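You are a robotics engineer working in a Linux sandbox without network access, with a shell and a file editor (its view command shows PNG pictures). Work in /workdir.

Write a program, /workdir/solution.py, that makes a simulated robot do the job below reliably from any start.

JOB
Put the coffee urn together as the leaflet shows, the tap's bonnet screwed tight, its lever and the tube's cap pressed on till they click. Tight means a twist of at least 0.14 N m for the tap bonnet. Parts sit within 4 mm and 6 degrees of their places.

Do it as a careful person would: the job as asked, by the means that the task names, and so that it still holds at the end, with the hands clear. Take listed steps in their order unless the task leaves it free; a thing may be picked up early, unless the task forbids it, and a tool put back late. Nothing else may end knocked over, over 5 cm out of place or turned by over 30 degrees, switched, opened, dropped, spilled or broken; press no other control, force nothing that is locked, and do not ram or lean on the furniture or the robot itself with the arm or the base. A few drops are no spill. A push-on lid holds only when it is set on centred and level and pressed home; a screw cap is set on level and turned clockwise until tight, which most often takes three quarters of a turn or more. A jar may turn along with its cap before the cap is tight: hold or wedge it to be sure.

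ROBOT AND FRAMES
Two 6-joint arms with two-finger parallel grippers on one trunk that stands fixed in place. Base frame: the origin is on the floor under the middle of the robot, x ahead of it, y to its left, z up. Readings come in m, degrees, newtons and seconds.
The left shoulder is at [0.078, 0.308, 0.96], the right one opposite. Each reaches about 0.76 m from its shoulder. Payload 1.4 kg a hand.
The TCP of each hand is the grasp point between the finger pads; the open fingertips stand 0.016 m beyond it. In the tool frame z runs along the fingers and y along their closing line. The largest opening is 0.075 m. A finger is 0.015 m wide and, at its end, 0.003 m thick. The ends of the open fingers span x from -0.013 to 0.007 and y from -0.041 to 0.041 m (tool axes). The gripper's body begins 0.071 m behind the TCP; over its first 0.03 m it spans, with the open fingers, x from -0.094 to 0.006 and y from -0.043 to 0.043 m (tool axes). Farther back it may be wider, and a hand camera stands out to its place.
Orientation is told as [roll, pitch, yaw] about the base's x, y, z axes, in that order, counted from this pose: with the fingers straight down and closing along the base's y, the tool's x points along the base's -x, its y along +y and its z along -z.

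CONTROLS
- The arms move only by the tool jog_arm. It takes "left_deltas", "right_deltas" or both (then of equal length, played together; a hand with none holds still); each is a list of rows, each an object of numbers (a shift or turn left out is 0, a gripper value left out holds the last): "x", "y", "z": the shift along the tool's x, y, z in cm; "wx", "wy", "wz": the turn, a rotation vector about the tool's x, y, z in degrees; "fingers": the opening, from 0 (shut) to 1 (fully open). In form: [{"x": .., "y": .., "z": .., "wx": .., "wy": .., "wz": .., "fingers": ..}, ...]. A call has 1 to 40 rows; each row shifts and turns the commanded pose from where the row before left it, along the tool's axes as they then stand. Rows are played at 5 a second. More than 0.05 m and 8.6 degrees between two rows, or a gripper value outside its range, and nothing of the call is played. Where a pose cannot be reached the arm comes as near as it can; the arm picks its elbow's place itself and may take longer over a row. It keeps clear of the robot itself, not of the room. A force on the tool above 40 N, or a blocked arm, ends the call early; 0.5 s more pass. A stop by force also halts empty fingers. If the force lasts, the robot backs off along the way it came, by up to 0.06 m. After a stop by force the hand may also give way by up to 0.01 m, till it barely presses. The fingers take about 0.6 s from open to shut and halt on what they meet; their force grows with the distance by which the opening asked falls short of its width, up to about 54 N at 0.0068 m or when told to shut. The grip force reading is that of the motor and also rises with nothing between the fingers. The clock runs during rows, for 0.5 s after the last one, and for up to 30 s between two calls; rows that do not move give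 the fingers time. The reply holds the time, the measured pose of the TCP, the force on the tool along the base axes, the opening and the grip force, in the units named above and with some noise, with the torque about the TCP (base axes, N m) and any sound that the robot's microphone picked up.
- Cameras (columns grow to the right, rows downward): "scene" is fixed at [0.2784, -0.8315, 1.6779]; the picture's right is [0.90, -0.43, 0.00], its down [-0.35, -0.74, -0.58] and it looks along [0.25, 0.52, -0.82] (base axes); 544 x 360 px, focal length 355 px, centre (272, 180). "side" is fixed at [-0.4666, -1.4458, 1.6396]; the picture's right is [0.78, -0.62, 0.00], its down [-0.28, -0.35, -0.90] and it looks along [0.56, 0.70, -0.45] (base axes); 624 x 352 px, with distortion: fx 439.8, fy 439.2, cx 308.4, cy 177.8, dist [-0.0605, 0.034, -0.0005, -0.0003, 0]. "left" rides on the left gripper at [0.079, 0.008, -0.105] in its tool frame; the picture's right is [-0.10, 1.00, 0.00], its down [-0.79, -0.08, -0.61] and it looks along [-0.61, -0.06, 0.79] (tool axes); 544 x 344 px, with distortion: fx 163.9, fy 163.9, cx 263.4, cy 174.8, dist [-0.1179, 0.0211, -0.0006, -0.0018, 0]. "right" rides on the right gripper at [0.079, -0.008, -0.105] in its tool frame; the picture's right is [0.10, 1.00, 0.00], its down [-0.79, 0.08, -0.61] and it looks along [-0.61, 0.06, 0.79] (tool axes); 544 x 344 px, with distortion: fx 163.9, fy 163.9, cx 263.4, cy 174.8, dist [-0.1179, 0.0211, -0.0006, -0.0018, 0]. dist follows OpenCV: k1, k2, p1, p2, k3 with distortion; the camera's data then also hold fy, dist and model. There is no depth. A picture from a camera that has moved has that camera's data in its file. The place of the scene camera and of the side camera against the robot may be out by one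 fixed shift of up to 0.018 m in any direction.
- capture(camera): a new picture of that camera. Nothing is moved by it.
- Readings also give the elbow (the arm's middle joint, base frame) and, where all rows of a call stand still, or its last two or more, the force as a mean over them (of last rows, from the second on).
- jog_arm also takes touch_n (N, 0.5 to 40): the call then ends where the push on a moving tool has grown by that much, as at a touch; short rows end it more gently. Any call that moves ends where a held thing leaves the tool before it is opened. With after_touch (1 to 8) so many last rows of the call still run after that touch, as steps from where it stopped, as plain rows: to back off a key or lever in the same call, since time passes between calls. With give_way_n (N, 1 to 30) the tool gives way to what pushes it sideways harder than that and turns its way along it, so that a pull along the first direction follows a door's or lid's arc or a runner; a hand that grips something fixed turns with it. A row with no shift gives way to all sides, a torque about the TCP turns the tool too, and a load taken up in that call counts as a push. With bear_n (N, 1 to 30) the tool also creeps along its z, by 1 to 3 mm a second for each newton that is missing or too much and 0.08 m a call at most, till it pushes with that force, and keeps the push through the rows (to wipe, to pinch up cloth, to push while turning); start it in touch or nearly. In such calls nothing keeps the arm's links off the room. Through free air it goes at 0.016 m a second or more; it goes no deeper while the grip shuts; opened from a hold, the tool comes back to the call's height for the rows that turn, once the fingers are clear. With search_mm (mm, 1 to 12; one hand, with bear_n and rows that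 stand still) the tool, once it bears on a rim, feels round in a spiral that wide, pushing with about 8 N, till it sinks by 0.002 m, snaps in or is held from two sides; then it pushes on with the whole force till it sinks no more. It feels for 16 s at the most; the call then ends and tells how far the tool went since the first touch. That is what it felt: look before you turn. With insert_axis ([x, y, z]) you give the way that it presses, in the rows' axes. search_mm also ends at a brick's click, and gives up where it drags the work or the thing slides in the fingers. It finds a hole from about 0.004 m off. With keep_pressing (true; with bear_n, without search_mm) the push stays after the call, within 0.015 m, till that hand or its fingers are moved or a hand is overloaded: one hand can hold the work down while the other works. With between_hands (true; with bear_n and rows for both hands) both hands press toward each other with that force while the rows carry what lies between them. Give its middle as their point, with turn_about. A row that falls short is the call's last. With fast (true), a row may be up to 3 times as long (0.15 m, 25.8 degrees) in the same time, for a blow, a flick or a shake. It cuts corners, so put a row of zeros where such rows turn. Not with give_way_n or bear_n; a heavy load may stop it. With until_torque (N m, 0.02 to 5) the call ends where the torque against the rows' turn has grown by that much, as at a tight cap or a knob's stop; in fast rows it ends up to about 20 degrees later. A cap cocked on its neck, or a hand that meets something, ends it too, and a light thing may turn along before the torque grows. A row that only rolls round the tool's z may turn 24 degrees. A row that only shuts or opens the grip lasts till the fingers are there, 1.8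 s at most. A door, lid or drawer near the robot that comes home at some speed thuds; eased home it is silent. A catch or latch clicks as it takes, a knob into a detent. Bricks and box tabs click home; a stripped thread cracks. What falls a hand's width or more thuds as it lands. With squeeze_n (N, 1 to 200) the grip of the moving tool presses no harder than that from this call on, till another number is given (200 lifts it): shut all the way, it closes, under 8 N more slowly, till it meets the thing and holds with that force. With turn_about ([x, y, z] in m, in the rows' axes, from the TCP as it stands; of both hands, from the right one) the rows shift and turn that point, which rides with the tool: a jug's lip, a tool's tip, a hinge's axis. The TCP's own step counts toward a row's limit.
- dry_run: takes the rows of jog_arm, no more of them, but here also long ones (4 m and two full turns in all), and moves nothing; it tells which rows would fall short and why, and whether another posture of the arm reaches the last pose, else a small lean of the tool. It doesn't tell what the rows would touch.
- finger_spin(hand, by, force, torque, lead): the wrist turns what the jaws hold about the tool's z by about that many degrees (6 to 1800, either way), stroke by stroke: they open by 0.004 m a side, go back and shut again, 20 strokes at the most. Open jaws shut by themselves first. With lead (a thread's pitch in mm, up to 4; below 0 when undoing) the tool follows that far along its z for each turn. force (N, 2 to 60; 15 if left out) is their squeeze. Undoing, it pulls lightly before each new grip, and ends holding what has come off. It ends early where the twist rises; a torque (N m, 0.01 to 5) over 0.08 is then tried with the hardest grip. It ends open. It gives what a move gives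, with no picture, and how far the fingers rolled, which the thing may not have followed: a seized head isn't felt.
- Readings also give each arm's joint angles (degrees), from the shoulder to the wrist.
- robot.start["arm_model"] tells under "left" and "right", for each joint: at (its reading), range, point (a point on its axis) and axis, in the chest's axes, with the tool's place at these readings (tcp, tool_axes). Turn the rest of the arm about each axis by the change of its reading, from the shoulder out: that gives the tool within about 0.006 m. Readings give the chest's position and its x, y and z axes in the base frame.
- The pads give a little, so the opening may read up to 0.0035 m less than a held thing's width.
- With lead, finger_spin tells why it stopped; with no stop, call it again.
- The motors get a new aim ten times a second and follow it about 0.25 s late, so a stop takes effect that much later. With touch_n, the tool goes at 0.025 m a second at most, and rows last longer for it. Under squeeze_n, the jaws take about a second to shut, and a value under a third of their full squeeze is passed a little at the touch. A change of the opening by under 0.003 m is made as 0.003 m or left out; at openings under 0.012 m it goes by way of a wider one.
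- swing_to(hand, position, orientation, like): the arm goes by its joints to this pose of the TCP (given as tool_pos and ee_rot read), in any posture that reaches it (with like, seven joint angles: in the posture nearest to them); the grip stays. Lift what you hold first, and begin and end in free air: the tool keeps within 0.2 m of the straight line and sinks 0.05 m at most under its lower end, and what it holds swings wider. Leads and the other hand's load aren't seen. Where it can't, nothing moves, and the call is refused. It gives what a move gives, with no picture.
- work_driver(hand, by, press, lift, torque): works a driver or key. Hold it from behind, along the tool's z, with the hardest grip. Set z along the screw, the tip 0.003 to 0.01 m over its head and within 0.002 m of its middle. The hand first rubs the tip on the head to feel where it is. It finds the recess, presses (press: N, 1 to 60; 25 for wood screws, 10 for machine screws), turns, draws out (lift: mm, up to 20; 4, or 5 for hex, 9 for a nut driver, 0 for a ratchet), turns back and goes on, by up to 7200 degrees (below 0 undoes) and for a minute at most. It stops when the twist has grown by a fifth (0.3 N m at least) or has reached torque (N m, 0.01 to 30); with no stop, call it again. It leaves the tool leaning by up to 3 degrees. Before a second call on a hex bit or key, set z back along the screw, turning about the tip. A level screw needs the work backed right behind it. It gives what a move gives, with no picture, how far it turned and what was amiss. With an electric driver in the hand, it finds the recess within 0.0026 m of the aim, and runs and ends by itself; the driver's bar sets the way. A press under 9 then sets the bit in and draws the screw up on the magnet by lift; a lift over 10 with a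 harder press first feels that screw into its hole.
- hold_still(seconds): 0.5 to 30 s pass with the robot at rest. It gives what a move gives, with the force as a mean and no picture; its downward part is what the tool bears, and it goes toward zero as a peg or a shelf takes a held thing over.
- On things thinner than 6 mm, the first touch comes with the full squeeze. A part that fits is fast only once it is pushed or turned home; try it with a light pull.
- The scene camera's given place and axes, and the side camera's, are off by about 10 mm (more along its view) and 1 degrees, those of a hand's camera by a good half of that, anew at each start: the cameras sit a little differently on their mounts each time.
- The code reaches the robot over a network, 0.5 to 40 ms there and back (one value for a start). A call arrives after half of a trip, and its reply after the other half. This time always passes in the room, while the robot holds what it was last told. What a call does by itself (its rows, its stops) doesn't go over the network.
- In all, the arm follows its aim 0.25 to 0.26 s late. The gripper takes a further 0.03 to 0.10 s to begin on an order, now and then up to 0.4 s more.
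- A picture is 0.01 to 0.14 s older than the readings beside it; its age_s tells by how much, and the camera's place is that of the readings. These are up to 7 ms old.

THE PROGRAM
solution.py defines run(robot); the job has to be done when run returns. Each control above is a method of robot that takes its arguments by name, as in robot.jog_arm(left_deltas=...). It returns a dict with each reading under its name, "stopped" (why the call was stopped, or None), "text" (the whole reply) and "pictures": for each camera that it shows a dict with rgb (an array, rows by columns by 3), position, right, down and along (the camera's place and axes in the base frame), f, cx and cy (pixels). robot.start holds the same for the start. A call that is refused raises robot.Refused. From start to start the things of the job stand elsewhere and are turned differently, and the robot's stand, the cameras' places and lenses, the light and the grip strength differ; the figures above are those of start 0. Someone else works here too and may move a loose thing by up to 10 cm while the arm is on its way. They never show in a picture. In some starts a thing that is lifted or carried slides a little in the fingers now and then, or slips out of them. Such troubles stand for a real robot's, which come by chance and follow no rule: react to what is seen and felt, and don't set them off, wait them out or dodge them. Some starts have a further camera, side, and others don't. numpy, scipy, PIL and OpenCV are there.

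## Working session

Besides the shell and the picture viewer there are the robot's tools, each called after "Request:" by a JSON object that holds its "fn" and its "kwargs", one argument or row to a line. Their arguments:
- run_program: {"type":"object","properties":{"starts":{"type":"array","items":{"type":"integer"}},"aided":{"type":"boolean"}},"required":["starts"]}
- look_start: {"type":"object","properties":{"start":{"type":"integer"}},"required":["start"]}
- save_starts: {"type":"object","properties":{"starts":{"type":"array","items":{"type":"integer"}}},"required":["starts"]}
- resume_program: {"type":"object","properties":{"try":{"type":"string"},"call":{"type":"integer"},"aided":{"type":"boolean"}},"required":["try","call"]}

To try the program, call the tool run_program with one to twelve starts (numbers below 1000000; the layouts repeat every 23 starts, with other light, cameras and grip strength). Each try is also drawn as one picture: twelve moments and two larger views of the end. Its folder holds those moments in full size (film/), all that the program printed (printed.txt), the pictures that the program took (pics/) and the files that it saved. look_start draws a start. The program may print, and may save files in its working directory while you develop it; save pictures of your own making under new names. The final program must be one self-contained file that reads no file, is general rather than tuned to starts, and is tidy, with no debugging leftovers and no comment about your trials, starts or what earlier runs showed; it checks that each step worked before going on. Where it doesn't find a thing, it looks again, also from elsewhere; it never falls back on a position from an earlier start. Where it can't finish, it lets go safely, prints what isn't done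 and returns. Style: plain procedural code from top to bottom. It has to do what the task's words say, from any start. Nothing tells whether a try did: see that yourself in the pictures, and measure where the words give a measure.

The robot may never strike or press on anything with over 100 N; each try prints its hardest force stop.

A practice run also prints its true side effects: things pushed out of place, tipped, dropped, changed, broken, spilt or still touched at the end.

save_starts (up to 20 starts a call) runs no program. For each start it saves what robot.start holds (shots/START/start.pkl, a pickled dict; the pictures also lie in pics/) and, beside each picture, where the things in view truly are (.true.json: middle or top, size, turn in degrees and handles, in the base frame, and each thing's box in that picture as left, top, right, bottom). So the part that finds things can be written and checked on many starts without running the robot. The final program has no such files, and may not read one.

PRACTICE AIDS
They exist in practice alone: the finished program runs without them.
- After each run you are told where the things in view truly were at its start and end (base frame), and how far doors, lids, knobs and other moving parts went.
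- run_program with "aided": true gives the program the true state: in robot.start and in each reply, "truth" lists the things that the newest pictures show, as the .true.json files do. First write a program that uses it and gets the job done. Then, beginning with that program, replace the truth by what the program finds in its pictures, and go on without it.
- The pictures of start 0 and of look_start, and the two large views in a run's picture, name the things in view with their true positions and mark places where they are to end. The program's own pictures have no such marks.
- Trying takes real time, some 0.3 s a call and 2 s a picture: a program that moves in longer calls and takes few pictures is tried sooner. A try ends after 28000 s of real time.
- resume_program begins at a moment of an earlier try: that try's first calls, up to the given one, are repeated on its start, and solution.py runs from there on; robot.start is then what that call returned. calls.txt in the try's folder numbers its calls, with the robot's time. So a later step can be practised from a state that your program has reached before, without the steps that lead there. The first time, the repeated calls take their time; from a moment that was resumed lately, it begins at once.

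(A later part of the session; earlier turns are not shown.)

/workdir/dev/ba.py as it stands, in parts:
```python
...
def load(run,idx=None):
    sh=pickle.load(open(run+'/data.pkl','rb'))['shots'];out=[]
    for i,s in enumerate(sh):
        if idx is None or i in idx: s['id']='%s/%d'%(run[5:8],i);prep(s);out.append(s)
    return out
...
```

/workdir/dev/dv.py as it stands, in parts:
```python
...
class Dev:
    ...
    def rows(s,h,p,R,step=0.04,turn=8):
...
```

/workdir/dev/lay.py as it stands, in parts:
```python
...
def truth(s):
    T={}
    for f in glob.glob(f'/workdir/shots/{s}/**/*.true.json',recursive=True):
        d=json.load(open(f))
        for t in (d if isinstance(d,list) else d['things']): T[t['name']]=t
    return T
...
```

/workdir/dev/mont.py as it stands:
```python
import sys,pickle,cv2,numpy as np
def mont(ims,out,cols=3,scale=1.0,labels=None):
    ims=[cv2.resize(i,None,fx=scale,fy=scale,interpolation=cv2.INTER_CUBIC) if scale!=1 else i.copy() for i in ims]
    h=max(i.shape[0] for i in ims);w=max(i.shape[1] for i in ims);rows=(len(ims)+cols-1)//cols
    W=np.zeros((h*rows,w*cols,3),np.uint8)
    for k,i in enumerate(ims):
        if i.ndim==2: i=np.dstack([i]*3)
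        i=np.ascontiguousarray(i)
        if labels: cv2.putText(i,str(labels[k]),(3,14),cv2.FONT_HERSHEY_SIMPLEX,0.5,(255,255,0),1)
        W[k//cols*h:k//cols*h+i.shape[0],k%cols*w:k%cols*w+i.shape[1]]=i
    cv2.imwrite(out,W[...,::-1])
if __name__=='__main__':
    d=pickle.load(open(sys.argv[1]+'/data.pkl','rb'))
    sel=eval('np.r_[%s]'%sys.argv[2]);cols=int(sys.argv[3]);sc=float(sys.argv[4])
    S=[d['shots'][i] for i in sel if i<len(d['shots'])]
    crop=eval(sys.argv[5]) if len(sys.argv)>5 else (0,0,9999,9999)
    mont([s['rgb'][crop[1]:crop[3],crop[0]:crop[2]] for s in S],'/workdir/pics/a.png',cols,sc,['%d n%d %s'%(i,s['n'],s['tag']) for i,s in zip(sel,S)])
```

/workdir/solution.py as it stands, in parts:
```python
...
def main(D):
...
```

View /workdir/pics/a.png

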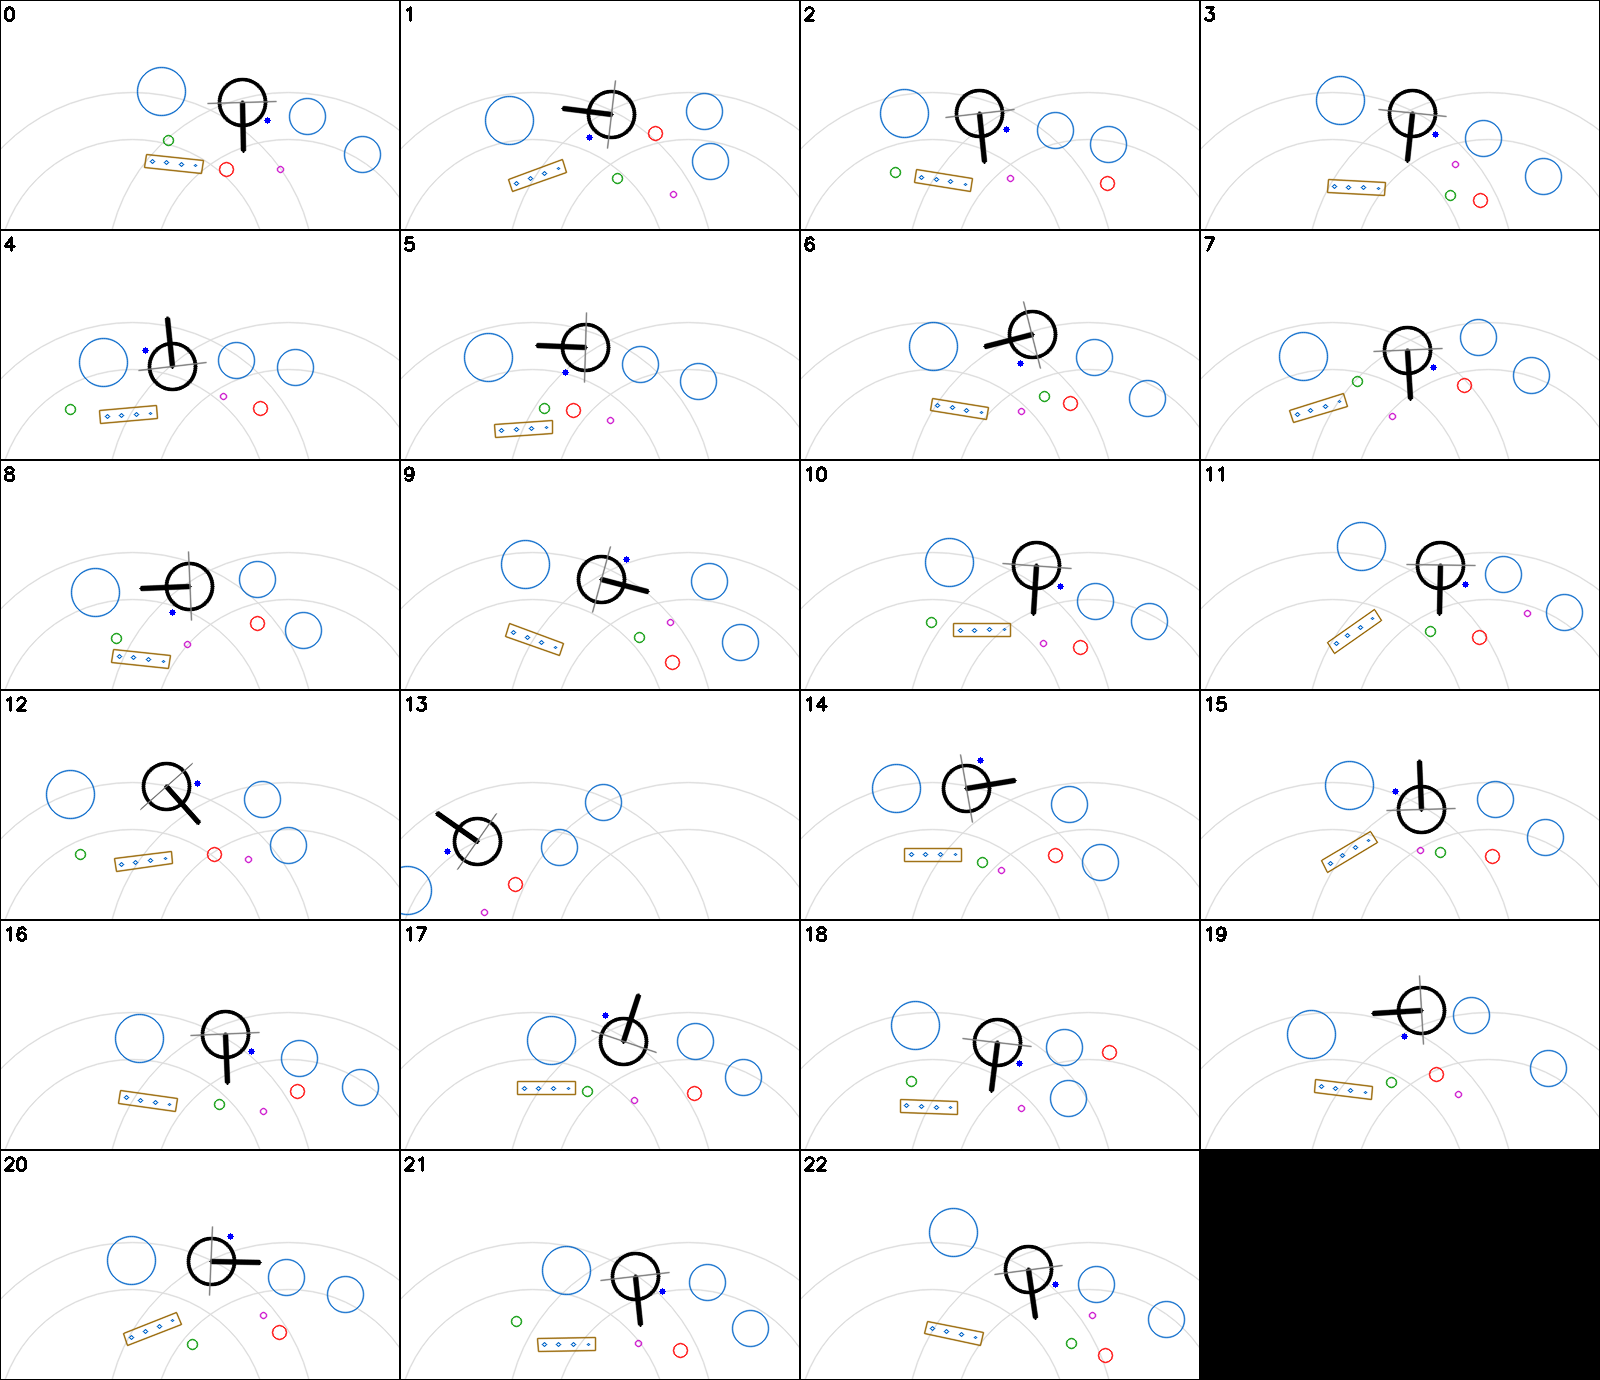

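```bash
mkdir -p /workdir/src; cd /workdir; cat > src/a_geometry.py <<'E'
"""Put the coffee urn together as the leaflet shows.

Poses are 4 x 4 matrices in the base frame (m), angles are in degrees, and the shapes of the things are given in mm.
"""
import cv2
import numpy as np
from scipy.spatial.transform import Rotation

TABLE = 0.74
SIDE = {"left": 1, "right": -1}
OTHER = {"left": "right", "right": "left"}
UP = np.array([0.0, 0.0, 1.0])
OPEN = 0.075
RANDOM = np.random.default_rng(1)


# ---------------------------------------------------------------- poses

def shift(x=0.0, y=0.0, z=0.0):
    x, y, z = np.broadcast_arrays(x, y, z)
    pose = np.tile(np.eye(4), x.shape + (1, 1))
    pose[..., 0, 3], pose[..., 1, 3], pose[..., 2, 3] = x, y, z
    return pose


def turn(axis, degrees):
    angle = np.radians(degrees)
    i, j = {"x": (1, 2), "y": (2, 0), "z": (0, 1)}[axis]
    pose = np.tile(np.eye(4), np.shape(angle) + (1, 1))
    pose[..., i, i] = pose[..., j, j] = np.cos(angle)
    pose[..., j, i], pose[..., i, j] = np.sin(angle), -np.sin(angle)
    return pose


def nudge(six):
    """The pose made of a shift (m) and a rotation vector (radians)."""
    pose = shift(*six[:3])
    pose[:3, :3] = cv2.Rodrigues(np.array(six[3:], float))[0]
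    return pose


def apart(a, b):
    """The shift and the rotation vector, in the axes of a, that lead from a to b."""
    step = np.linalg.inv(a) @ b
    return np.r_[step[:3, 3], Rotation.from_matrix(step[:3, :3]).as_rotvec()]


def carry(pose, points):
    return points @ np.swapaxes(pose[..., :3, :3], -1, -2) + pose[..., None, :3, 3]


def length(v):
    return np.linalg.norm(v, axis=-1)


def unit(v):
    return v / (length(v)[..., None] + 1e-12)


def bearing(v):
    return np.degrees(np.arctan2(v[..., 1], v[..., 0]))


def wrap(degrees):
    return (degrees + 180) % 360 - 180


def standing(x, y, yaw=0.0, z=TABLE):
    return shift(x, y, z) @ turn("z", yaw)


def pointing(heading, pitch=0.0, roll=0.0):
    """Tool axes: the camera looks toward the heading, and the fingers lean that way from straight down by the pitch."""
    return turn("z", heading) @ turn("y", 180 - np.asarray(pitch)) @ turn("z", roll)


# ---------------------------------------------------------------- arms

LOW = np.array([-148.0, -88.0, 22.0, -88.0, 2.0, -118.0])
HIGH = np.array([173.0, 118.0, 175.0, 88.0, 178.0, 118.0])
UPPER_ARM, FOREARM, WRIST = 0.264, (0.245, 0.06), 0.074
WRIST_TO_TOOL = turn("y", 180) @ shift(0.044, 0, 0.1663)


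def shoulder(hand):
    return np.array([0.06, 0.3 * SIDE[hand], 0.96])


def links(hand, q):
    """The poses of upper arm, forearm, wrist and tool for joint angles q (one set or many)."""
    s, q = SIDE[hand], np.moveaxis(np.asarray(q, float), -1, 0)
    upper = shift(*shoulder(hand)) @ turn("z", -s * q[0]) @ shift(0.02) @ turn("y", q[1])
    fore = upper @ shift(z=UPPER_ARM) @ turn("y", q[2] - 90)
    wrist = fore @ shift(FOREARM[0], 0, FOREARM[1]) @ turn("y", q[3] - 90) @ shift(z=-WRIST)
    return upper, fore, wrist, wrist @ turn("x", s * (q[4] - 90)) @ turn("z", s * q[5]) @ WRIST_TO_TOOL


def joints_for(hand, tool):
    """The joint angles at which the tool reads this pose (one or many); nan where it is too far."""
    s, flange = SIDE[hand], tool @ np.linalg.inv(WRIST_TO_TOOL)
    centre = flange[..., :3, 3] - shoulder(hand)
    m = turn("z", -bearing(centre)) @ flange
    pitch = np.arctan2(m[..., 0, 2], m[..., 2, 2])
    out, up = length(centre[..., :2]) - 0.02 + WRIST * np.sin(pitch), centre[..., 2] + WRIST * np.cos(pitch)
    fore = np.hypot(*FOREARM)
    cosine = (out ** 2 + up ** 2 - UPPER_ARM ** 2 - fore ** 2) / (2 * UPPER_ARM * fore)
    bend = np.arccos(np.where(np.abs(cosine) <= 1, cosine, np.nan))
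    lift = np.arctan2(out, up) - np.arctan2(fore * np.sin(bend), UPPER_ARM + fore * np.cos(bend))
    elbow = bend + np.arctan2(FOREARM[1], FOREARM[0])
    return np.degrees(np.stack([-s * np.radians(bearing(centre)), lift, elbow, pitch + np.pi - lift - elbow,
                                np.pi / 2 - s * np.arcsin(np.clip(m[..., 1, 2], -1, 1)),
                                s * np.arctan2(m[..., 1, 0], m[..., 1, 1])], -1))


def slack(q):
    """Degrees left to the nearest joint limit."""
    return np.nan_to_num(np.minimum(q - LOW, HIGH - q).min(-1), nan=-99.0)


def hand_balls(width):
    """Balls (x, y, z, radius in the tool's axes) that make up the fingers, the gripper and the camera."""
    balls = [(79, 0, -108, 25), (45, 0, -124, 11), (20, 0, -124, 11), (-44, 0, -118, 32), (-44, 0, -148, 32)]
    balls += [(x, y, -86, 16) for x in (-80, -56, -32, -9) for y in (-29, 0, 29)]
    for z in (14.5, 8, 1, -7, -17, -29, -42, -55):
        half = 1.5 + 0.15 * (14.5 - z)
        back, front = np.interp(z, [-60, -4, 16], [-65, -13, -5]), np.interp(z, [-4, 16], [7, 4])
        balls += [(x, s * (500 * width + half), z, half) for x in np.linspace(back + half, front - half, 3) for s in (-1, 1)]
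    return np.array(balls) / 1000


ARM_BALLS = [np.array(b) / 1000 for b in (
    [(0, 0, z, 48) for z in (0, 66, 132, 198, 264)],
    [(x, 0, 60, 40) for x in (45, 95, 145, 195, 245)],
    [(0, 0, 0, 36), (30, 0, 0, 36), (62, 0, 0, 35), (45, 0, 45, 35)])]
E
cat > src/b_shapes.py <<'E'


# ---------------------------------------------------------------- the things

DARK, PALE, RED, BLUE, ANY = range(5)


def tube(radius, z0, z1, bore=0.0, at=np.eye(4), **edges):
    """A solid round its z axis. The keywords name the edges that show, and how the inside looks against the outside."""
    return dict(at=at @ shift(z=(z0 + z1) / 2000), size=np.array([radius, radius, (z1 - z0) / 2, radius, bore or -999]) / 1000, edges=edges)


def block(half_x, half_y, z0, z1, at=np.eye(4), **edges):
    return dict(at=at @ shift(z=(z0 + z1) / 2000), size=np.array([half_x, half_y, (z1 - z0) / 2, 9999, -999]) / 1000, edges=edges)


URN, BOARD, PLUNGER, SPRING, BONNET, LEVER = "coffee urn", "tap parts board", "tap plunger", "tap spring", "tap bonnet", "tap lever"
GLASS, CAP, STEM, BASKET, SPREADER, LID = "sight tube", "tube cap", "pump stem", "coffee basket", "spreader plate", "urn lid"
TAP, GAUGE = shift(0.169), shift(0.072, 0.097)
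SHAPES = {
    URN: [tube(91, 0, 45), tube(88, 45, 260, 84), tube(92, 256, 260, 84), tube(8, 42, 66, at=TAP), tube(16, 66, 110, 12, at=TAP),
          tube(9, 85, 155, at=shift(z=0.082) @ turn("y", 90)), tube(13, 215, 243, 7, at=GAUGE), tube(13, 60, 92, 7, at=GAUGE)]
    + [block(41, 24, 208, 222, at=shift(0, y)) for y in (-0.11, 0.11)],
    BOARD: [block(110, 25, 0, 22)],
    PLUNGER: [tube(10.5, 0, 16), tube(4, 16, 54)],
    SPRING: [tube(8.2, 0, 16, 6)],
    LEVER: [tube(10.5, 0, 18), block(11, 6, 18, 52)],
    GLASS: [tube(6, 0, 175)],
    BONNET: [tube(21.5, 0, 18)],
    CAP: [tube(15, 0, 25)],
    STEM: [tube(27.5, 0, 6), tube(4, 6, 190), tube(12, 108, 113)],
    BASKET: [tube(70, 0, 70, 67), tube(70, 0, 3), tube(7, 3, 70)],
    SPREADER: [tube(72, 0, 2), tube(14, 2, 16)],
    LID: [tube(94, 0, 10), tube(55, 10, 24), tube(9, 24, 38), tube(16, 38, 48)],
}
SURROUNDINGS = [block(3000, 3000, -500, 0, at=shift(z=TABLE)), block(170, 400, -500, 0, at=shift(0, 0, 0.91))]
E
cat > src/c_state.py <<'E'


# ---------------------------------------------------------------- what the program knows

NOW = {}      # the robot, and its newest readings
POSE = {}     # thing -> pose; for a held thing, its pose in the tool's axes
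HELD = {}     # hand -> thing


class Trouble(Exception):
    """A step did not work."""


def call(control, **arguments):
    reply = getattr(NOW["robot"], control)(**arguments)
    if "left_tool_pos" in reply:
        NOW["reading"] = reply
    return reply


def reading(hand, name):
    return np.array(NOW["reading"][f"{hand}_{name}"], float)


def read_tool(hand):
    roll, pitch, yaw = reading(hand, "ee_rot")
    return shift(*reading(hand, "tool_pos")) @ turn("z", yaw) @ turn("y", pitch) @ turn("x", roll) @ turn("y", 180)


def angles(hand):
    q = joints_for(hand, read_tool(hand))
    return q if np.isfinite(q).all() and q[2] > 30 else np.delete(reading(hand, "joint angles"), 2)


def opening(hand):
    return float(reading(hand, "gripper_width"))
E
cat > src/e_motion.py <<'E'


# ---------------------------------------------------------------- keeping clear

def solids_of(poses, more=()):
    """The solids of these things, as the inverses of their poses and their sizes."""
    solids = [(pose @ s["at"], s["size"]) for name, pose in poses.items() for s in SHAPES[name]]
    solids += [(s["at"], s["size"]) for s in more]
    return np.linalg.inv(np.array([s[0] for s in solids])), np.array([s[1] for s in solids])


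def distances(solids, points):
    """From each point to the nearest solid; negative inside."""
    inverse, size = solids
    flat = points.reshape(-1, 3)
    low, high = flat.min(0), flat.max(0)
    centres = -np.einsum("sji,sj->si", inverse[:, :3, :3], inverse[:, :3, 3])
    near = length(centres - np.clip(centres, low, high)) < length(size[:, :3]) + 0.1
    inverse, size = inverse[near].astype(np.float32), size[near].astype(np.float32)[..., None]
    x, y, z = (np.abs(inverse[:, k, :3] @ flat.T.astype(np.float32) + inverse[:, k, 3:]) for k in range(3))
    r = np.sqrt(x * x + y * y)
    side = np.maximum(np.maximum(x - size[:, 0], y - size[:, 1]), np.maximum(r - size[:, 3], size[:, 4] - r))
    z -= size[:, 2]
    gap = np.sqrt(np.maximum(side, 0) ** 2 + np.maximum(z, 0) ** 2) + np.minimum(np.maximum(side, z), 0)
    return gap.min(0, initial=0.1).reshape(points.shape[:-1])


def skin(name):
    """Small balls all over a thing, in its own axes."""
    points = []
    for solid in SHAPES[name]:
        hx, hy, hz, radius, _ = solid["size"]
        around = np.linspace(0, 2 * np.pi, max(4, int(min(radius, 0.1) * 360)), endpoint=False)
        ring = [(radius * np.cos(a), radius * np.sin(a)) for a in around] if radius < 1 else [(i * hx, j * hy) for i in (-1, 1) for j in (-1, 1)]
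        levels = np.linspace(-hz, hz, int(hz / 0.012) + 2) if hz > 0.003 else [-hz]
        points.append(carry(solid["at"], np.array([(x, y, z) for x, y in ring for z in levels])))
    points = np.concatenate(points)
    return np.c_[points, np.zeros(len(points))]


SKINS = {name: skin(name) for name in SHAPES}


def placed_things(without=()):
    return {name: pose for name, pose in POSE.items() if name not in HELD.values() and name not in without}


def arm_balls(hand, q, tool_balls):
    """Centres and radii of the balls of an arm, from the forearm on, at joint angles q."""
    frames = links(hand, q)[1:3] + (true_tool(hand, q),)
    groups = ARM_BALLS[1:] + [tool_balls]
    return np.concatenate([carry(f, g[:, :3]) for f, g in zip(frames, groups)], -2), np.concatenate([g[:, 3] for g in groups])


def tool_balls(hand, width=None, load=True):
    balls = hand_balls(opening(hand) if width is None else width)
    if load and hand in HELD:
        balls = np.r_[balls, np.c_[carry(POSE[HELD[hand]], SKINS[HELD[hand]][:, :3]), SKINS[HELD[hand]][:, 3]]]
    return balls


def arm_solids(hand, q):
    """An arm as a few solids, for the other arm to keep clear of."""
    upper, fore, wrist, tool = links(hand, q)
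    return [tube(50, -50, 310, at=upper), tube(45, 0, 285, at=fore @ shift(z=0.06) @ turn("y", 90)), block(65, 38, -38, 80, at=wrist @ shift(0.03)),
            block(52, 60, -170, -45, at=tool @ shift(-0.044)), block(20, 50, -45, 16, at=tool @ shift(-0.012)), block(50, 25, -135, -85, at=tool @ shift(0.055))]


def room(hand, without=()):
    """All that this arm has to keep clear of."""
    return solids_of(placed_things(without), SURROUNDINGS + arm_solids(OTHER[hand], angles(OTHER[hand])))


def clearance(hand, q, solids, balls):
    """How far the arm stays from the solids and from its own upper arm, for each set of joint angles."""
    q = np.atleast_2d(q)
    result = np.full(len(q), -1.0)
    usable = np.flatnonzero(slack(q) > 0)
    for part in np.array_split(usable, len(usable) // 40 + 1) if len(usable) else ():
        centres, radii = arm_balls(hand, q[part], balls)
        result[part] = (distances(solids, centres) - radii).min(1)
        own = carry(np.linalg.inv(links(hand, q[part])[0]), centres[:, 9:])
        own[..., 2] -= np.clip(own[..., 2], -0.05, UPPER_ARM)
        result[part] = np.minimum(result[part], (length(own) - radii[9:]).min(1) - 0.06)
    return result


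def between(a, b, step=1.5):
    return np.linspace(a, b, int(np.abs(b - a).max() / step) + 2)


def route(hand, start, goal, solids, balls, margin):
    """Waypoints in joint space from start to goal that keep the margin, or None (two trees grown toward each other)."""
    at_ends = clearance(hand, np.array([start, goal]), solids, balls)

    def free_share(a, b):
        line = between(a, b)
        need = np.minimum(margin, np.min([gap - 0.002 + 0.0006 * np.abs(line - end).max(1) for gap, end in zip(at_ends, (start, goal))], 0))
        for k in range(0, len(line), 20):
            bad = np.flatnonzero(clearance(hand, line[k:k + 20], solids, balls) < need[k:k + 20])
            if len(bad):
                return max(0, k + bad[0] - 2) / (len(line) - 1)
        return 1.0

    def grow(tree, toward):
        nearest = int(np.argmin([length(node - toward) for node, _ in tree]))
        share = free_share(tree[nearest][0], toward)
        if share > 0:
            tree.append((tree[nearest][0] + share * (toward - tree[nearest][0]), nearest))
        return share

    def branch(tree):
        nodes, k = [], len(tree) - 1
        while k is not None:
            nodes.append(tree[k][0])
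            k = tree[k][1]
        return nodes

    trees = [[(start, None)], [(goal, None)]]
    if grow(trees[0], goal) == 1:
        return [goal]
    for attempt in range(600):
        mine, theirs = trees[attempt % 2], trees[1 - attempt % 2]
        near = start + RANDOM.uniform() * (goal - start) if attempt % 4 < 2 else mine[RANDOM.integers(len(mine))][0]
        sample = np.clip(near + RANDOM.normal([0, -8, -4, 0, 0, 0], [12, 16, 16, 16, 10, 14]) * (1 + attempt / 200), LOW + 3, HIGH - 3)
        if grow(mine, sample) > 0 and grow(theirs, mine[-1][0]) == 1:
            break
    else:
        return None
    path = branch(trees[0])[::-1] + branch(trees[1])[1:]
    for _ in range(25):
        i, j = np.sort(RANDOM.uniform(0, len(path) - 1, 2))
        a, b = (path[int(k)] + k % 1 * (path[int(k) + 1] - path[int(k)]) for k in (i, j))
        if int(i) < int(j) and free_share(a, b) == 1:
            path = path[:int(i) + 1] + [a, b] + path[int(j) + 1:]
    kept = [start]
    for node, after in zip(path[1:], path[2:]):
        if free_share(kept[-1], after) < 1:
            kept.append(node)
    return kept[1:] + [goal]


# ---------------------------------------------------------------- moving

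def rows_along(poses):
    steps = [apart(a, b) for a, b in zip(poses, poses[1:])]
    return [dict(zip(("x", "y", "z", "wx", "wy", "wz"), map(float, np.r_[100 * s[:3], np.degrees(s[3:])]))) for s in steps]


def jog(hand, rows, **options):
    """Play the rows; the reply of the last call."""
    for k in range(0, len(rows), 40):
        reply = call("jog_arm", **{f"{hand}_deltas": rows[k:k + 40]}, **options)
        if reply["stopped"]:
            break
    return reply


def follow(hand, waypoints, pace=1.0):
    """Go through waypoints in joint space, starting and ending gently."""
    q = np.concatenate([between(a, b, 0.25) for a, b in zip([angles(hand)] + waypoints, waypoints)])
    tools = links(hand, q)[3]
    moved = np.diff(tools, axis=0)
    cost = np.maximum(length(moved[:, :3, 3]) / 0.04, np.linalg.norm(moved[:, :3, :3], axis=(1, 2)) / 0.185) / pace
    cost = np.r_[0, np.cumsum(cost)]
    marks = np.r_[0, np.linspace(0.4, cost[-1] - 0.4, int(cost[-1]) + 2), cost[-1]] if cost[-1] > 1 else np.array([0, 0.5, 1]) * cost[-1]
    q = np.stack([np.interp(marks, cost, column) for column in q.T], 1)
    return jog(hand, rows_along(links(hand, q)[3]) + [{}])


def travel(hand, goal, margin=0.02, without=()):
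    """Take the arm round everything to these joint angles."""
    solids, balls = room(hand, without), tool_balls(hand)
    for _ in range(3):
        if np.abs(angles(hand) - goal).max() < 1.5:
            return
        path = route(hand, angles(hand), goal, solids, balls, margin) or route(hand, angles(hand), goal, solids, balls, margin / 2)
        if path is None:
            raise Trouble(f"the {hand} arm finds no free way")
        reply = follow(hand, path, 0.7 if hand in HELD else 1.0)
        if reply["stopped"]:
            raise Trouble(f"the {hand} arm was stopped: {reply['stopped']}")


def slide(hand, goal, step=0.02, degrees=5, rest=1, **options):
    """Take the true tool straight to a pose."""
    start, way = tool_pose(hand), apart(tool_pose(hand), goal)
    count = int(max(length(way[:3]) / step, np.degrees(length(way[3:])) / degrees)) + 1
    poses = [as_read(hand, start @ nudge(way * k / count)) for k in range(1, count + 1)]
    return jog(hand, rows_along([read_tool(hand)] + poses) + [{}] * rest, **options)


def set_fingers(hand, width, **options):
    return jog(hand, [{"fingers": float(np.clip(width / OPEN, 0, 1))}], **options)
E
cat > dev/nomodel.py <<'E'
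def true_tool(hand, q): return links(hand, q)[3]
def as_read(hand, tool): return tool
def tool_pose(hand): return true_tool(hand, angles(hand))
def aim(hand, tool): return joints_for(hand, as_read(hand, tool))
E
cat > dev/tools.py <<'E'
# ---- development helpers (exec'd after the source parts)
import pickle, time
np.set_printoptions(precision=4, suppress=True, linewidth=170)
LOG, SHOTS, TRUTH = [], [], {}
_call = call
def note_truth(r):
    t = r.get('truth')
    if t:
        for x in (t if isinstance(t, list) else t['things']): TRUTH[x['name']] = x
def call(control, **k):
    r = _call(control, **k); note_truth(r)
    LOG.append((len(LOG) + 1, control, k, {a: b for a, b in r.items() if a != 'pictures'}))
    if control == 'capture':
        p = dict(r['pictures'][k['camera']])
        p.update(cam=k['camera'], n=len(LOG), tag=NOW.get('tag', ''), read={a: b for a, b in NOW['reading'].items() if a not in ('pictures', 'truth', 'text', 'arm_model')}, truth=dict(TRUTH), held=dict(HELD), pose={a: b.copy() for a, b in POSE.items()})
        SHOTS.append(p)
    return r
def shot(cam, tag=''):
    NOW['tag'] = tag; return call('capture', camera=cam)['pictures'][cam]
def true_pose(t):
    c = np.array(t['centre'], float); y = t['yaw']
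    if t['name'] == URN:
        y -= 90; c[:2] -= 0.0465 * np.array([np.cos(np.radians(y)), np.sin(np.radians(y))])
    return standing(c[0], c[1], y, t['foot_top_z'][0])
def use_truth():
    for n, t in TRUTH.items():
        if n in SHAPES and n not in HELD.values(): POSE[n] = true_pose(t)
def show(hand, tag=''):
    r = NOW['reading']
    extra = [l for l in r['text'].split('\n') if not l.startswith(('left_', 'right_', 'chest', 'time', 'left joints', 'right joints'))]
    print(len(LOG), tag, 't', r['time'], 'p', reading(hand, 'tool_pos'), 'F', r.get(hand + '_mean force', r[hand + '_ft_force']), 'T', r[hand + '_torque'], 'w', r[hand + '_gripper_width'], r[hand + '_gripper_force'], r['stopped'], extra)
def tr(n):
    t = TRUTH[n]; print('   truth', n, true_pose(t)[:3, 3], 'yaw', t['yaw'], 'tilt', t.get('tilt'), t['foot_top_z'])
def experiment(robot, main):
    NOW.update(robot=robot, reading=robot.start); note_truth(robot.start); use_truth()
    try: main()
    finally: pickle.dump(dict(log=LOG, shots=SHOTS, start=dict(robot.start)), open('data.pkl', 'wb'))
E
cat > dev/load0.py <<'E'
for f in ['src/a_geometry.py','src/b_shapes.py','src/c_state.py','dev/nomodel.py','src/e_motion.py','dev/tools.py']:
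    exec(compile(open('/workdir/'+f).read(),f,'exec'),globals())
E
cat > dev/t1.py <<'E'
exec(open('/workdir/dev/load0.py').read())
import sys;sys.path.insert(0,'/workdir/dev');import lay,kin
d=pickle.load(open('/workdir/shots/0/start.pkl','rb'));NOW['reading']=d
TRUTH.update(lay.truth(0));use_truth()
for h in SIDE:
    q=angles(h);print(q,reading(h,'joint angles'),apart(links(h,q)[3],read_tool(h)))
print(np.abs(pointing(30,40)[:3,:3]-kin.tool(30,40)).max())
h='right';S_=room(h);B=tool_balls(h)
g=aim(h,shift(0.6,0.04,0.95)@pointing(60,50));print(g,clearance(h,g,S_,B))
g=aim(h,shift(0.53,-0.12,0.88)@pointing(80,10));print(g,clearance(h,g,S_,B))
t=time.time();p=route(h,angles(h),g,S_,B,0.02);print(time.time()-t,p)
t=time.time();clearance(h,np.tile(g,(1000,1)),S_,B);print(time.time()-t)
E
python3 dev/t1.py; python3 - <<'E'
import pickle
d=pickle.load(open('/workdir/runs/006_start21/data.pkl','rb'))
print(d['shots'][-1]['truth'].get('leaflet')); print([ (l[3].get('stopped')) for l in d['log'] if l[3].get('stopped')])
E
```

```text
[-22.8575   5.7224  92.8678  81.3086  90.4998 -22.7584] [-22.8   5.7   0.   92.8  81.3  90.5 -22.7] [-0.  0.  0. -0. -0.  0.]
[-43.7284   3.1407  95.2541  81.2602  90.3619 -43.6295] [-43.8   3.1   0.   95.3  81.2  90.3 -43.6] [-0.  0.  0.  0.  0. -0.]
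2.220446049250313e-16
[ 27.395   63.4868  25.347   46.0535  65.6205 -22.3505] [0.0358]
[ 22.3461  63.4169  29.6171  81.5766  81.5641 -57.2562] [0.0137]
0.0033309459686279297 [array([ 22.3461,  63.4169,  29.6171,  81.5766,  81.5641, -57.2562])]
0.03668832778930664
{'name': 'leaflet', 'centre': [0.848, -0.561, 0.873], 'size': [0.42, 0.193, 0.265], 'yaw': -101.0, 'tilt': 0, 'foot_top_z': [0.74, 1.005]}
['stopped in row 3 (right hand): the force on the tool passed its limit at 50 N (the readings are from after the stop); the commanded pose is now the measured one', 'stopped in row 5 (right hand): the force on the tool passed its limit at 40 N (the readings are from after the stop); the commanded pose is now the measured one', 'stopped in row 4 (right hand): the force on the tool passed its limit at 40 N (the readings are from after the stop); the commanded pose is now the measured one']
```

```bash
cd /workdir; cat >> dev/tools.py <<'E'
CAM0 = {h: np.array(m) for h, m in dict(
    left=[[-0.10, -0.79, -0.61, 0.0794], [1.0, -0.08, -0.06, 0.0068], [0, -0.61, 0.79, -0.1034], [0, 0, 0, 1]],
    right=[[0.10, -0.79, -0.61, 0.080], [1.0, 0.08, 0.06, -0.0067], [0, -0.61, 0.79, -0.105], [0, 0, 0, 1]]).items()}
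def rand_view(hand, target, dist, margin=0.035, pitch=(-15, 65), down=(0, 90), n=3000, spread=0.5):
    "a random free pose from which the target is in the clear part of the picture"
    R = RANDOM
    ax = pointing(bearing(target - shoulder(hand)) + R.uniform(-110, 110, n), R.uniform(*pitch, n), R.normal(0, 18, n))
    d = unit(np.c_[R.uniform(-spread, spread, n), R.uniform(-0.7, -0.05, n), np.ones(n)]) * R.uniform(*dist, n)[:, None]
    p = carry(CAM0[hand], d); off = np.einsum('nij,nj->ni', ax[:, :3, :3], p)
    look = np.einsum('nij,nj->ni', ax[:, :3, :3], unit(p - CAM0[hand][:3, 3])); el = np.degrees(np.arcsin(-look[:, 2]))
    ax[:, :3, 3] = target - off; q = joints_for(hand, ax)
    ok = (slack(q) > 3) & (el > down[0]) & (el < down[1]); q = q[ok]
    if len(q): q = q[clearance(hand, q, room(hand), tool_balls(hand)) > margin]
    if not len(q): return None
    q = q[:4]; return q[np.argmin(np.abs(q - angles(hand)).max(1))]
def visit(hand, target, dist, tag, **k):
    q = rand_view(hand, np.array(target), dist, **k)
    if q is None: print('no view', tag); return
    try: travel(hand, q, 0.03)
    except Trouble as e: print(tag, e); return
    jog(hand, [{}]); shot(hand, tag); use_truth()
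E
cat > solution.py <<'E'
exec(open('/workdir/dev/load0.py').read())
def run(robot): experiment(robot, main)
def main():
    SURROUNDINGS.append(block(150, 260, 0, 280, at=standing(0.9, -0.55)))
    P = lambda n, *p: carry(POSE[n], np.array([p], float) / 1000)[0]
    for h in ('left', 'right'):
        q0 = angles(h); s = SIDE[h]
        for y, hd in ((0.3, 0), (0.12, -15)):
            travel(h, aim(h, shift(0.38, y * s, 1.15) @ pointing(hd * s, 35))); jog(h, [{}]); shot(h, 'survey'); use_truth()
        for k in range(3): visit(h, P(URN, 0, 0, 250), (0.12, 0.3), 'inside', down=(35, 90), pitch=(-15, 50))
        for k in range(2): visit(h, P(URN, 72, 97, 240), (0.1, 0.2), 'ring', down=(20, 90))
        for k in range(2): visit(h, P(URN, 169, 0, 110), (0.12, 0.25), 'tap', down=(15, 90))
        for k in range(3): visit(h, P(URN, 50, 0, 100), (0.25, 0.4), 'urn', down=(10, 90))
        for n, z in ([(PLUNGER, 30), (SPRING, 8), (LEVER, 30), (GLASS, 120), (BONNET, 10), (LID, 30)] if h == 'left' else [(CAP, 15), (STEM, 120), (STEM, 20), (BASKET, 50), (SPREADER, 10)]):
            visit(h, P(n, 0, 0, z), (0.1, 0.2), n, down=(35, 90)); visit(h, P(n, 0, 0, z), (0.13, 0.26), n, down=(5, 40))
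        travel(h, q0)
    print(TRUTH.get('leaflet'))
E
```

```text
(no output)
```

Request:
{"fn": "run_program", "kwargs": {
  "starts": [21,5],
  "aided": true
}}

```text
start 21: the program ran to its end; ended at 134 s after 123 calls; force stops 0; side effects: none; picture: runs/008_start21/film.png
truly, at the start (base frame, m): coffee urn middle [0.583, -0.102, 0.87], turned -83.0 degrees; tap plunger middle [0.366, 0.252, 0.789], turned -89.0 degrees; tap spring middle [0.367, 0.197, 0.77], turned -89.0 degrees; sight tube middle [0.369, 0.082, 0.831], turned -89.0 degrees; pump stem middle [0.344, -0.273, 0.835], turned 27.0 degrees; coffee basket middle [0.604, -0.374, 0.775], turned -91.0 degrees; spreader plate middle [0.429, -0.541, 0.748], turned -81.0 degrees; urn lid middle [0.651, 0.167, 0.764], turned 89.0 degrees; tap bonnet middle [0.457, 0.359, 0.749], turned -88.0 degrees; tap lever middle [0.368, 0.139, 0.788], turned -89.0 degrees; tube cap middle [0.373, -0.11, 0.752], turned 47.0 degrees; tap parts board middle [0.367, 0.167, 0.756], turned -89.0 degrees
truly, at the end (base frame, m): coffee urn middle [0.583, -0.102, 0.87], turned -83.0 degrees; tap plunger middle [0.366, 0.252, 0.789], turned -89.0 degrees; tap spring middle [0.367, 0.197, 0.77], turned -89.0 degrees; sight tube middle [0.369, 0.082, 0.831], turned -89.0 degrees; pump stem middle [0.344, -0.273, 0.835], turned 27.0 degrees; coffee basket middle [0.604, -0.374, 0.775], turned -91.0 degrees; spreader plate middle [0.429, -0.541, 0.748], turned -81.0 degrees; urn lid middle [0.651, 0.167, 0.764], turned 89.0 degrees; tap bonnet middle [0.457, 0.359, 0.749], turned -88.0 degrees; tap lever middle [0.368, 0.139, 0.788], turned -89.0 degrees; tube cap middle [0.373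, -0.11, 0.752], turned 47.0 degrees; tap parts board middle [0.367, 0.167, 0.756], turned -89.0 degrees
no view inside
no view inside
no view inside
no view ring
no view ring
no view inside
{'name': 'leaflet', 'centre': [0.848, -0.561, 0.873], 'size': [0.42, 0.193, 0.265], 'yaw': -101.0, 'tilt': 0, 'foot_top_z': [0.74, 1.005]}

start 5: the program ran to its end; ended at 129 s after 115 calls; force stops 0; side effects: none; picture: runs/008_start5/film.png
truly, at the start (base frame, m): coffee urn middle [0.665, 0.141, 0.87], turned 178.0 degrees; tap plunger middle [0.343, 0.416, 0.789], turned -86.0 degrees; tap spring middle [0.347, 0.361, 0.77], turned -86.0 degrees; sight tube middle [0.356, 0.246, 0.831], turned -86.0 degrees; pump stem middle [0.42, 0.14, 0.835], turned -131.0 degrees; coffee basket middle [0.597, -0.119, 0.775], turned 180.0 degrees; spreader plate middle [0.532, -0.34, 0.748], turned -81.0 degrees; urn lid middle [0.625, 0.467, 0.764], turned 94.0 degrees; tap bonnet middle [0.43, 0.251, 0.749], turned 78.0 degrees; tap lever middle [0.352, 0.303, 0.788], turned -86.0 degrees; tube cap middle [0.381, 0.0, 0.752], turned 27.0 degrees; tap parts board middle [0.35, 0.331, 0.756], turned -86.0 degrees
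truly, at the end (base frame, m): coffee urn middle [0.665, 0.141, 0.87], turned 178.0 degrees; tap plunger middle [0.343, 0.416, 0.789], turned -86.0 degrees; tap spring middle [0.347, 0.361, 0.77], turned -86.0 degrees; sight tube middle [0.356, 0.246, 0.831], turned -86.0 degrees; pump stem middle [0.42, 0.14, 0.835], turned -131.0 degrees; coffee basket middle [0.597, -0.119, 0.775], turned 180.0 degrees; spreader plate middle [0.532, -0.34, 0.748], turned -81.0 degrees; urn lid middle [0.625, 0.467, 0.764], turned 94.0 degrees; tap bonnet middle [0.43, 0.251, 0.749], turned 78.0 degrees; tap lever middle [0.352, 0.303, 0.788], turned -86.0 degrees; tube cap middle [0.381, 0.0, 0.752], turned 27.0 degrees; tap parts board middle [0.35, 0.331, 0.756], turned -86.0 degrees
no view inside
no view inside
no view inside
no view inside
no view inside
no view inside
no view ring
no view tap
no view tap
{'name': 'leaflet', 'centre': [0.828, -0.27, 0.873], 'size': [0.42, 0.193, 0.265], 'yaw': -90.0, 'tilt': 0, 'foot_top_z': [0.74, 1.005]}
```

```bash
cd /workdir; python3 - <<'E'
import pickle
for r in ('008_start21','008_start5'):
    print([(i,s['cam'][0],s['tag'].split()[-1]) for i,s in enumerate(pickle.load(open(f'runs/{r}/data.pkl','rb'))['shots'])])
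E
python3 dev/mont.py runs/008_start21 0,1,7,9,11,13,15,17,19,21,22,23 3 1.0
```

```text
[(0, 'l', 'survey'), (1, 'l', 'survey'), (2, 'l', 'tap'), (3, 'l', 'tap'), (4, 'l', 'urn'), (5, 'l', 'urn'), (6, 'l', 'urn'), (7, 'l', 'plunger'), (8, 'l', 'plunger'), (9, 'l', 'spring'), (10, 'l', 'spring'), (11, 'l', 'lever'), (12, 'l', 'lever'), (13, 'l', 'tube'), (14, 'l', 'tube'), (15, 'l', 'bonnet'), (16, 'l', 'bonnet'), (17, 'l', 'lid'), (18, 'l', 'lid'), (19, 'r', 'survey'), (20, 'r', 'survey'), (21, 'r', 'inside'), (22, 'r', 'inside'), (23, 'r', 'ring'), (24, 'r', 'ring'), (25, 'r', 'tap'), (26, 'r', 'tap'), (27, 'r', 'urn'), (28, 'r', 'urn'), (29, 'r', 'urn'), (30, 'r', 'cap'), (31, 'r', 'cap'), (32, 'r', 'stem'), (33, 'r', 'stem'), (34, 'r', 'stem'), (35, 'r', 'stem'), (36, 'r', 'basket'), (37, 'r', 'basket'), (38, 'r', 'plate'), (39, 'r', 'plate')]
[(0, 'l', 'survey'), (1, 'l', 'survey'), (2, 'l', 'ring'), (3, 'l', 'ring'), (4, 'l', 'tap'), (5, 'l', 'tap'), (6, 'l', 'urn'), (7, 'l', 'urn'), (8, 'l', 'urn'), (9, 'l', 'plunger'), (10, 'l', 'plunger'), (11, 'l', 'spring'), (12, 'l', 'spring'), (13, 'l', 'lever'), (14, 'l', 'lever'), (15, 'l', 'tube'), (16, 'l', 'tube'), (17, 'l', 'bonnet'), (18, 'l', 'bonnet'), (19, 'l', 'lid'), (20, 'l', 'lid'), (21, 'r', 'survey'), (22, 'r', 'survey'), (23, 'r', 'ring'), (24, 'r', 'urn'), (25, 'r', 'urn'), (26, 'r', 'urn'), (27, 'r', 'cap'), (28, 'r', 'cap'), (29, 'r', 'stem'), (30, 'r', 'stem'), (31, 'r', 'stem'), (32, 'r', 'stem'), (33, 'r', 'basket'), (34, 'r', 'basket'), (35, 'r', 'plate'), (36, 'r', 'plate')]
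```

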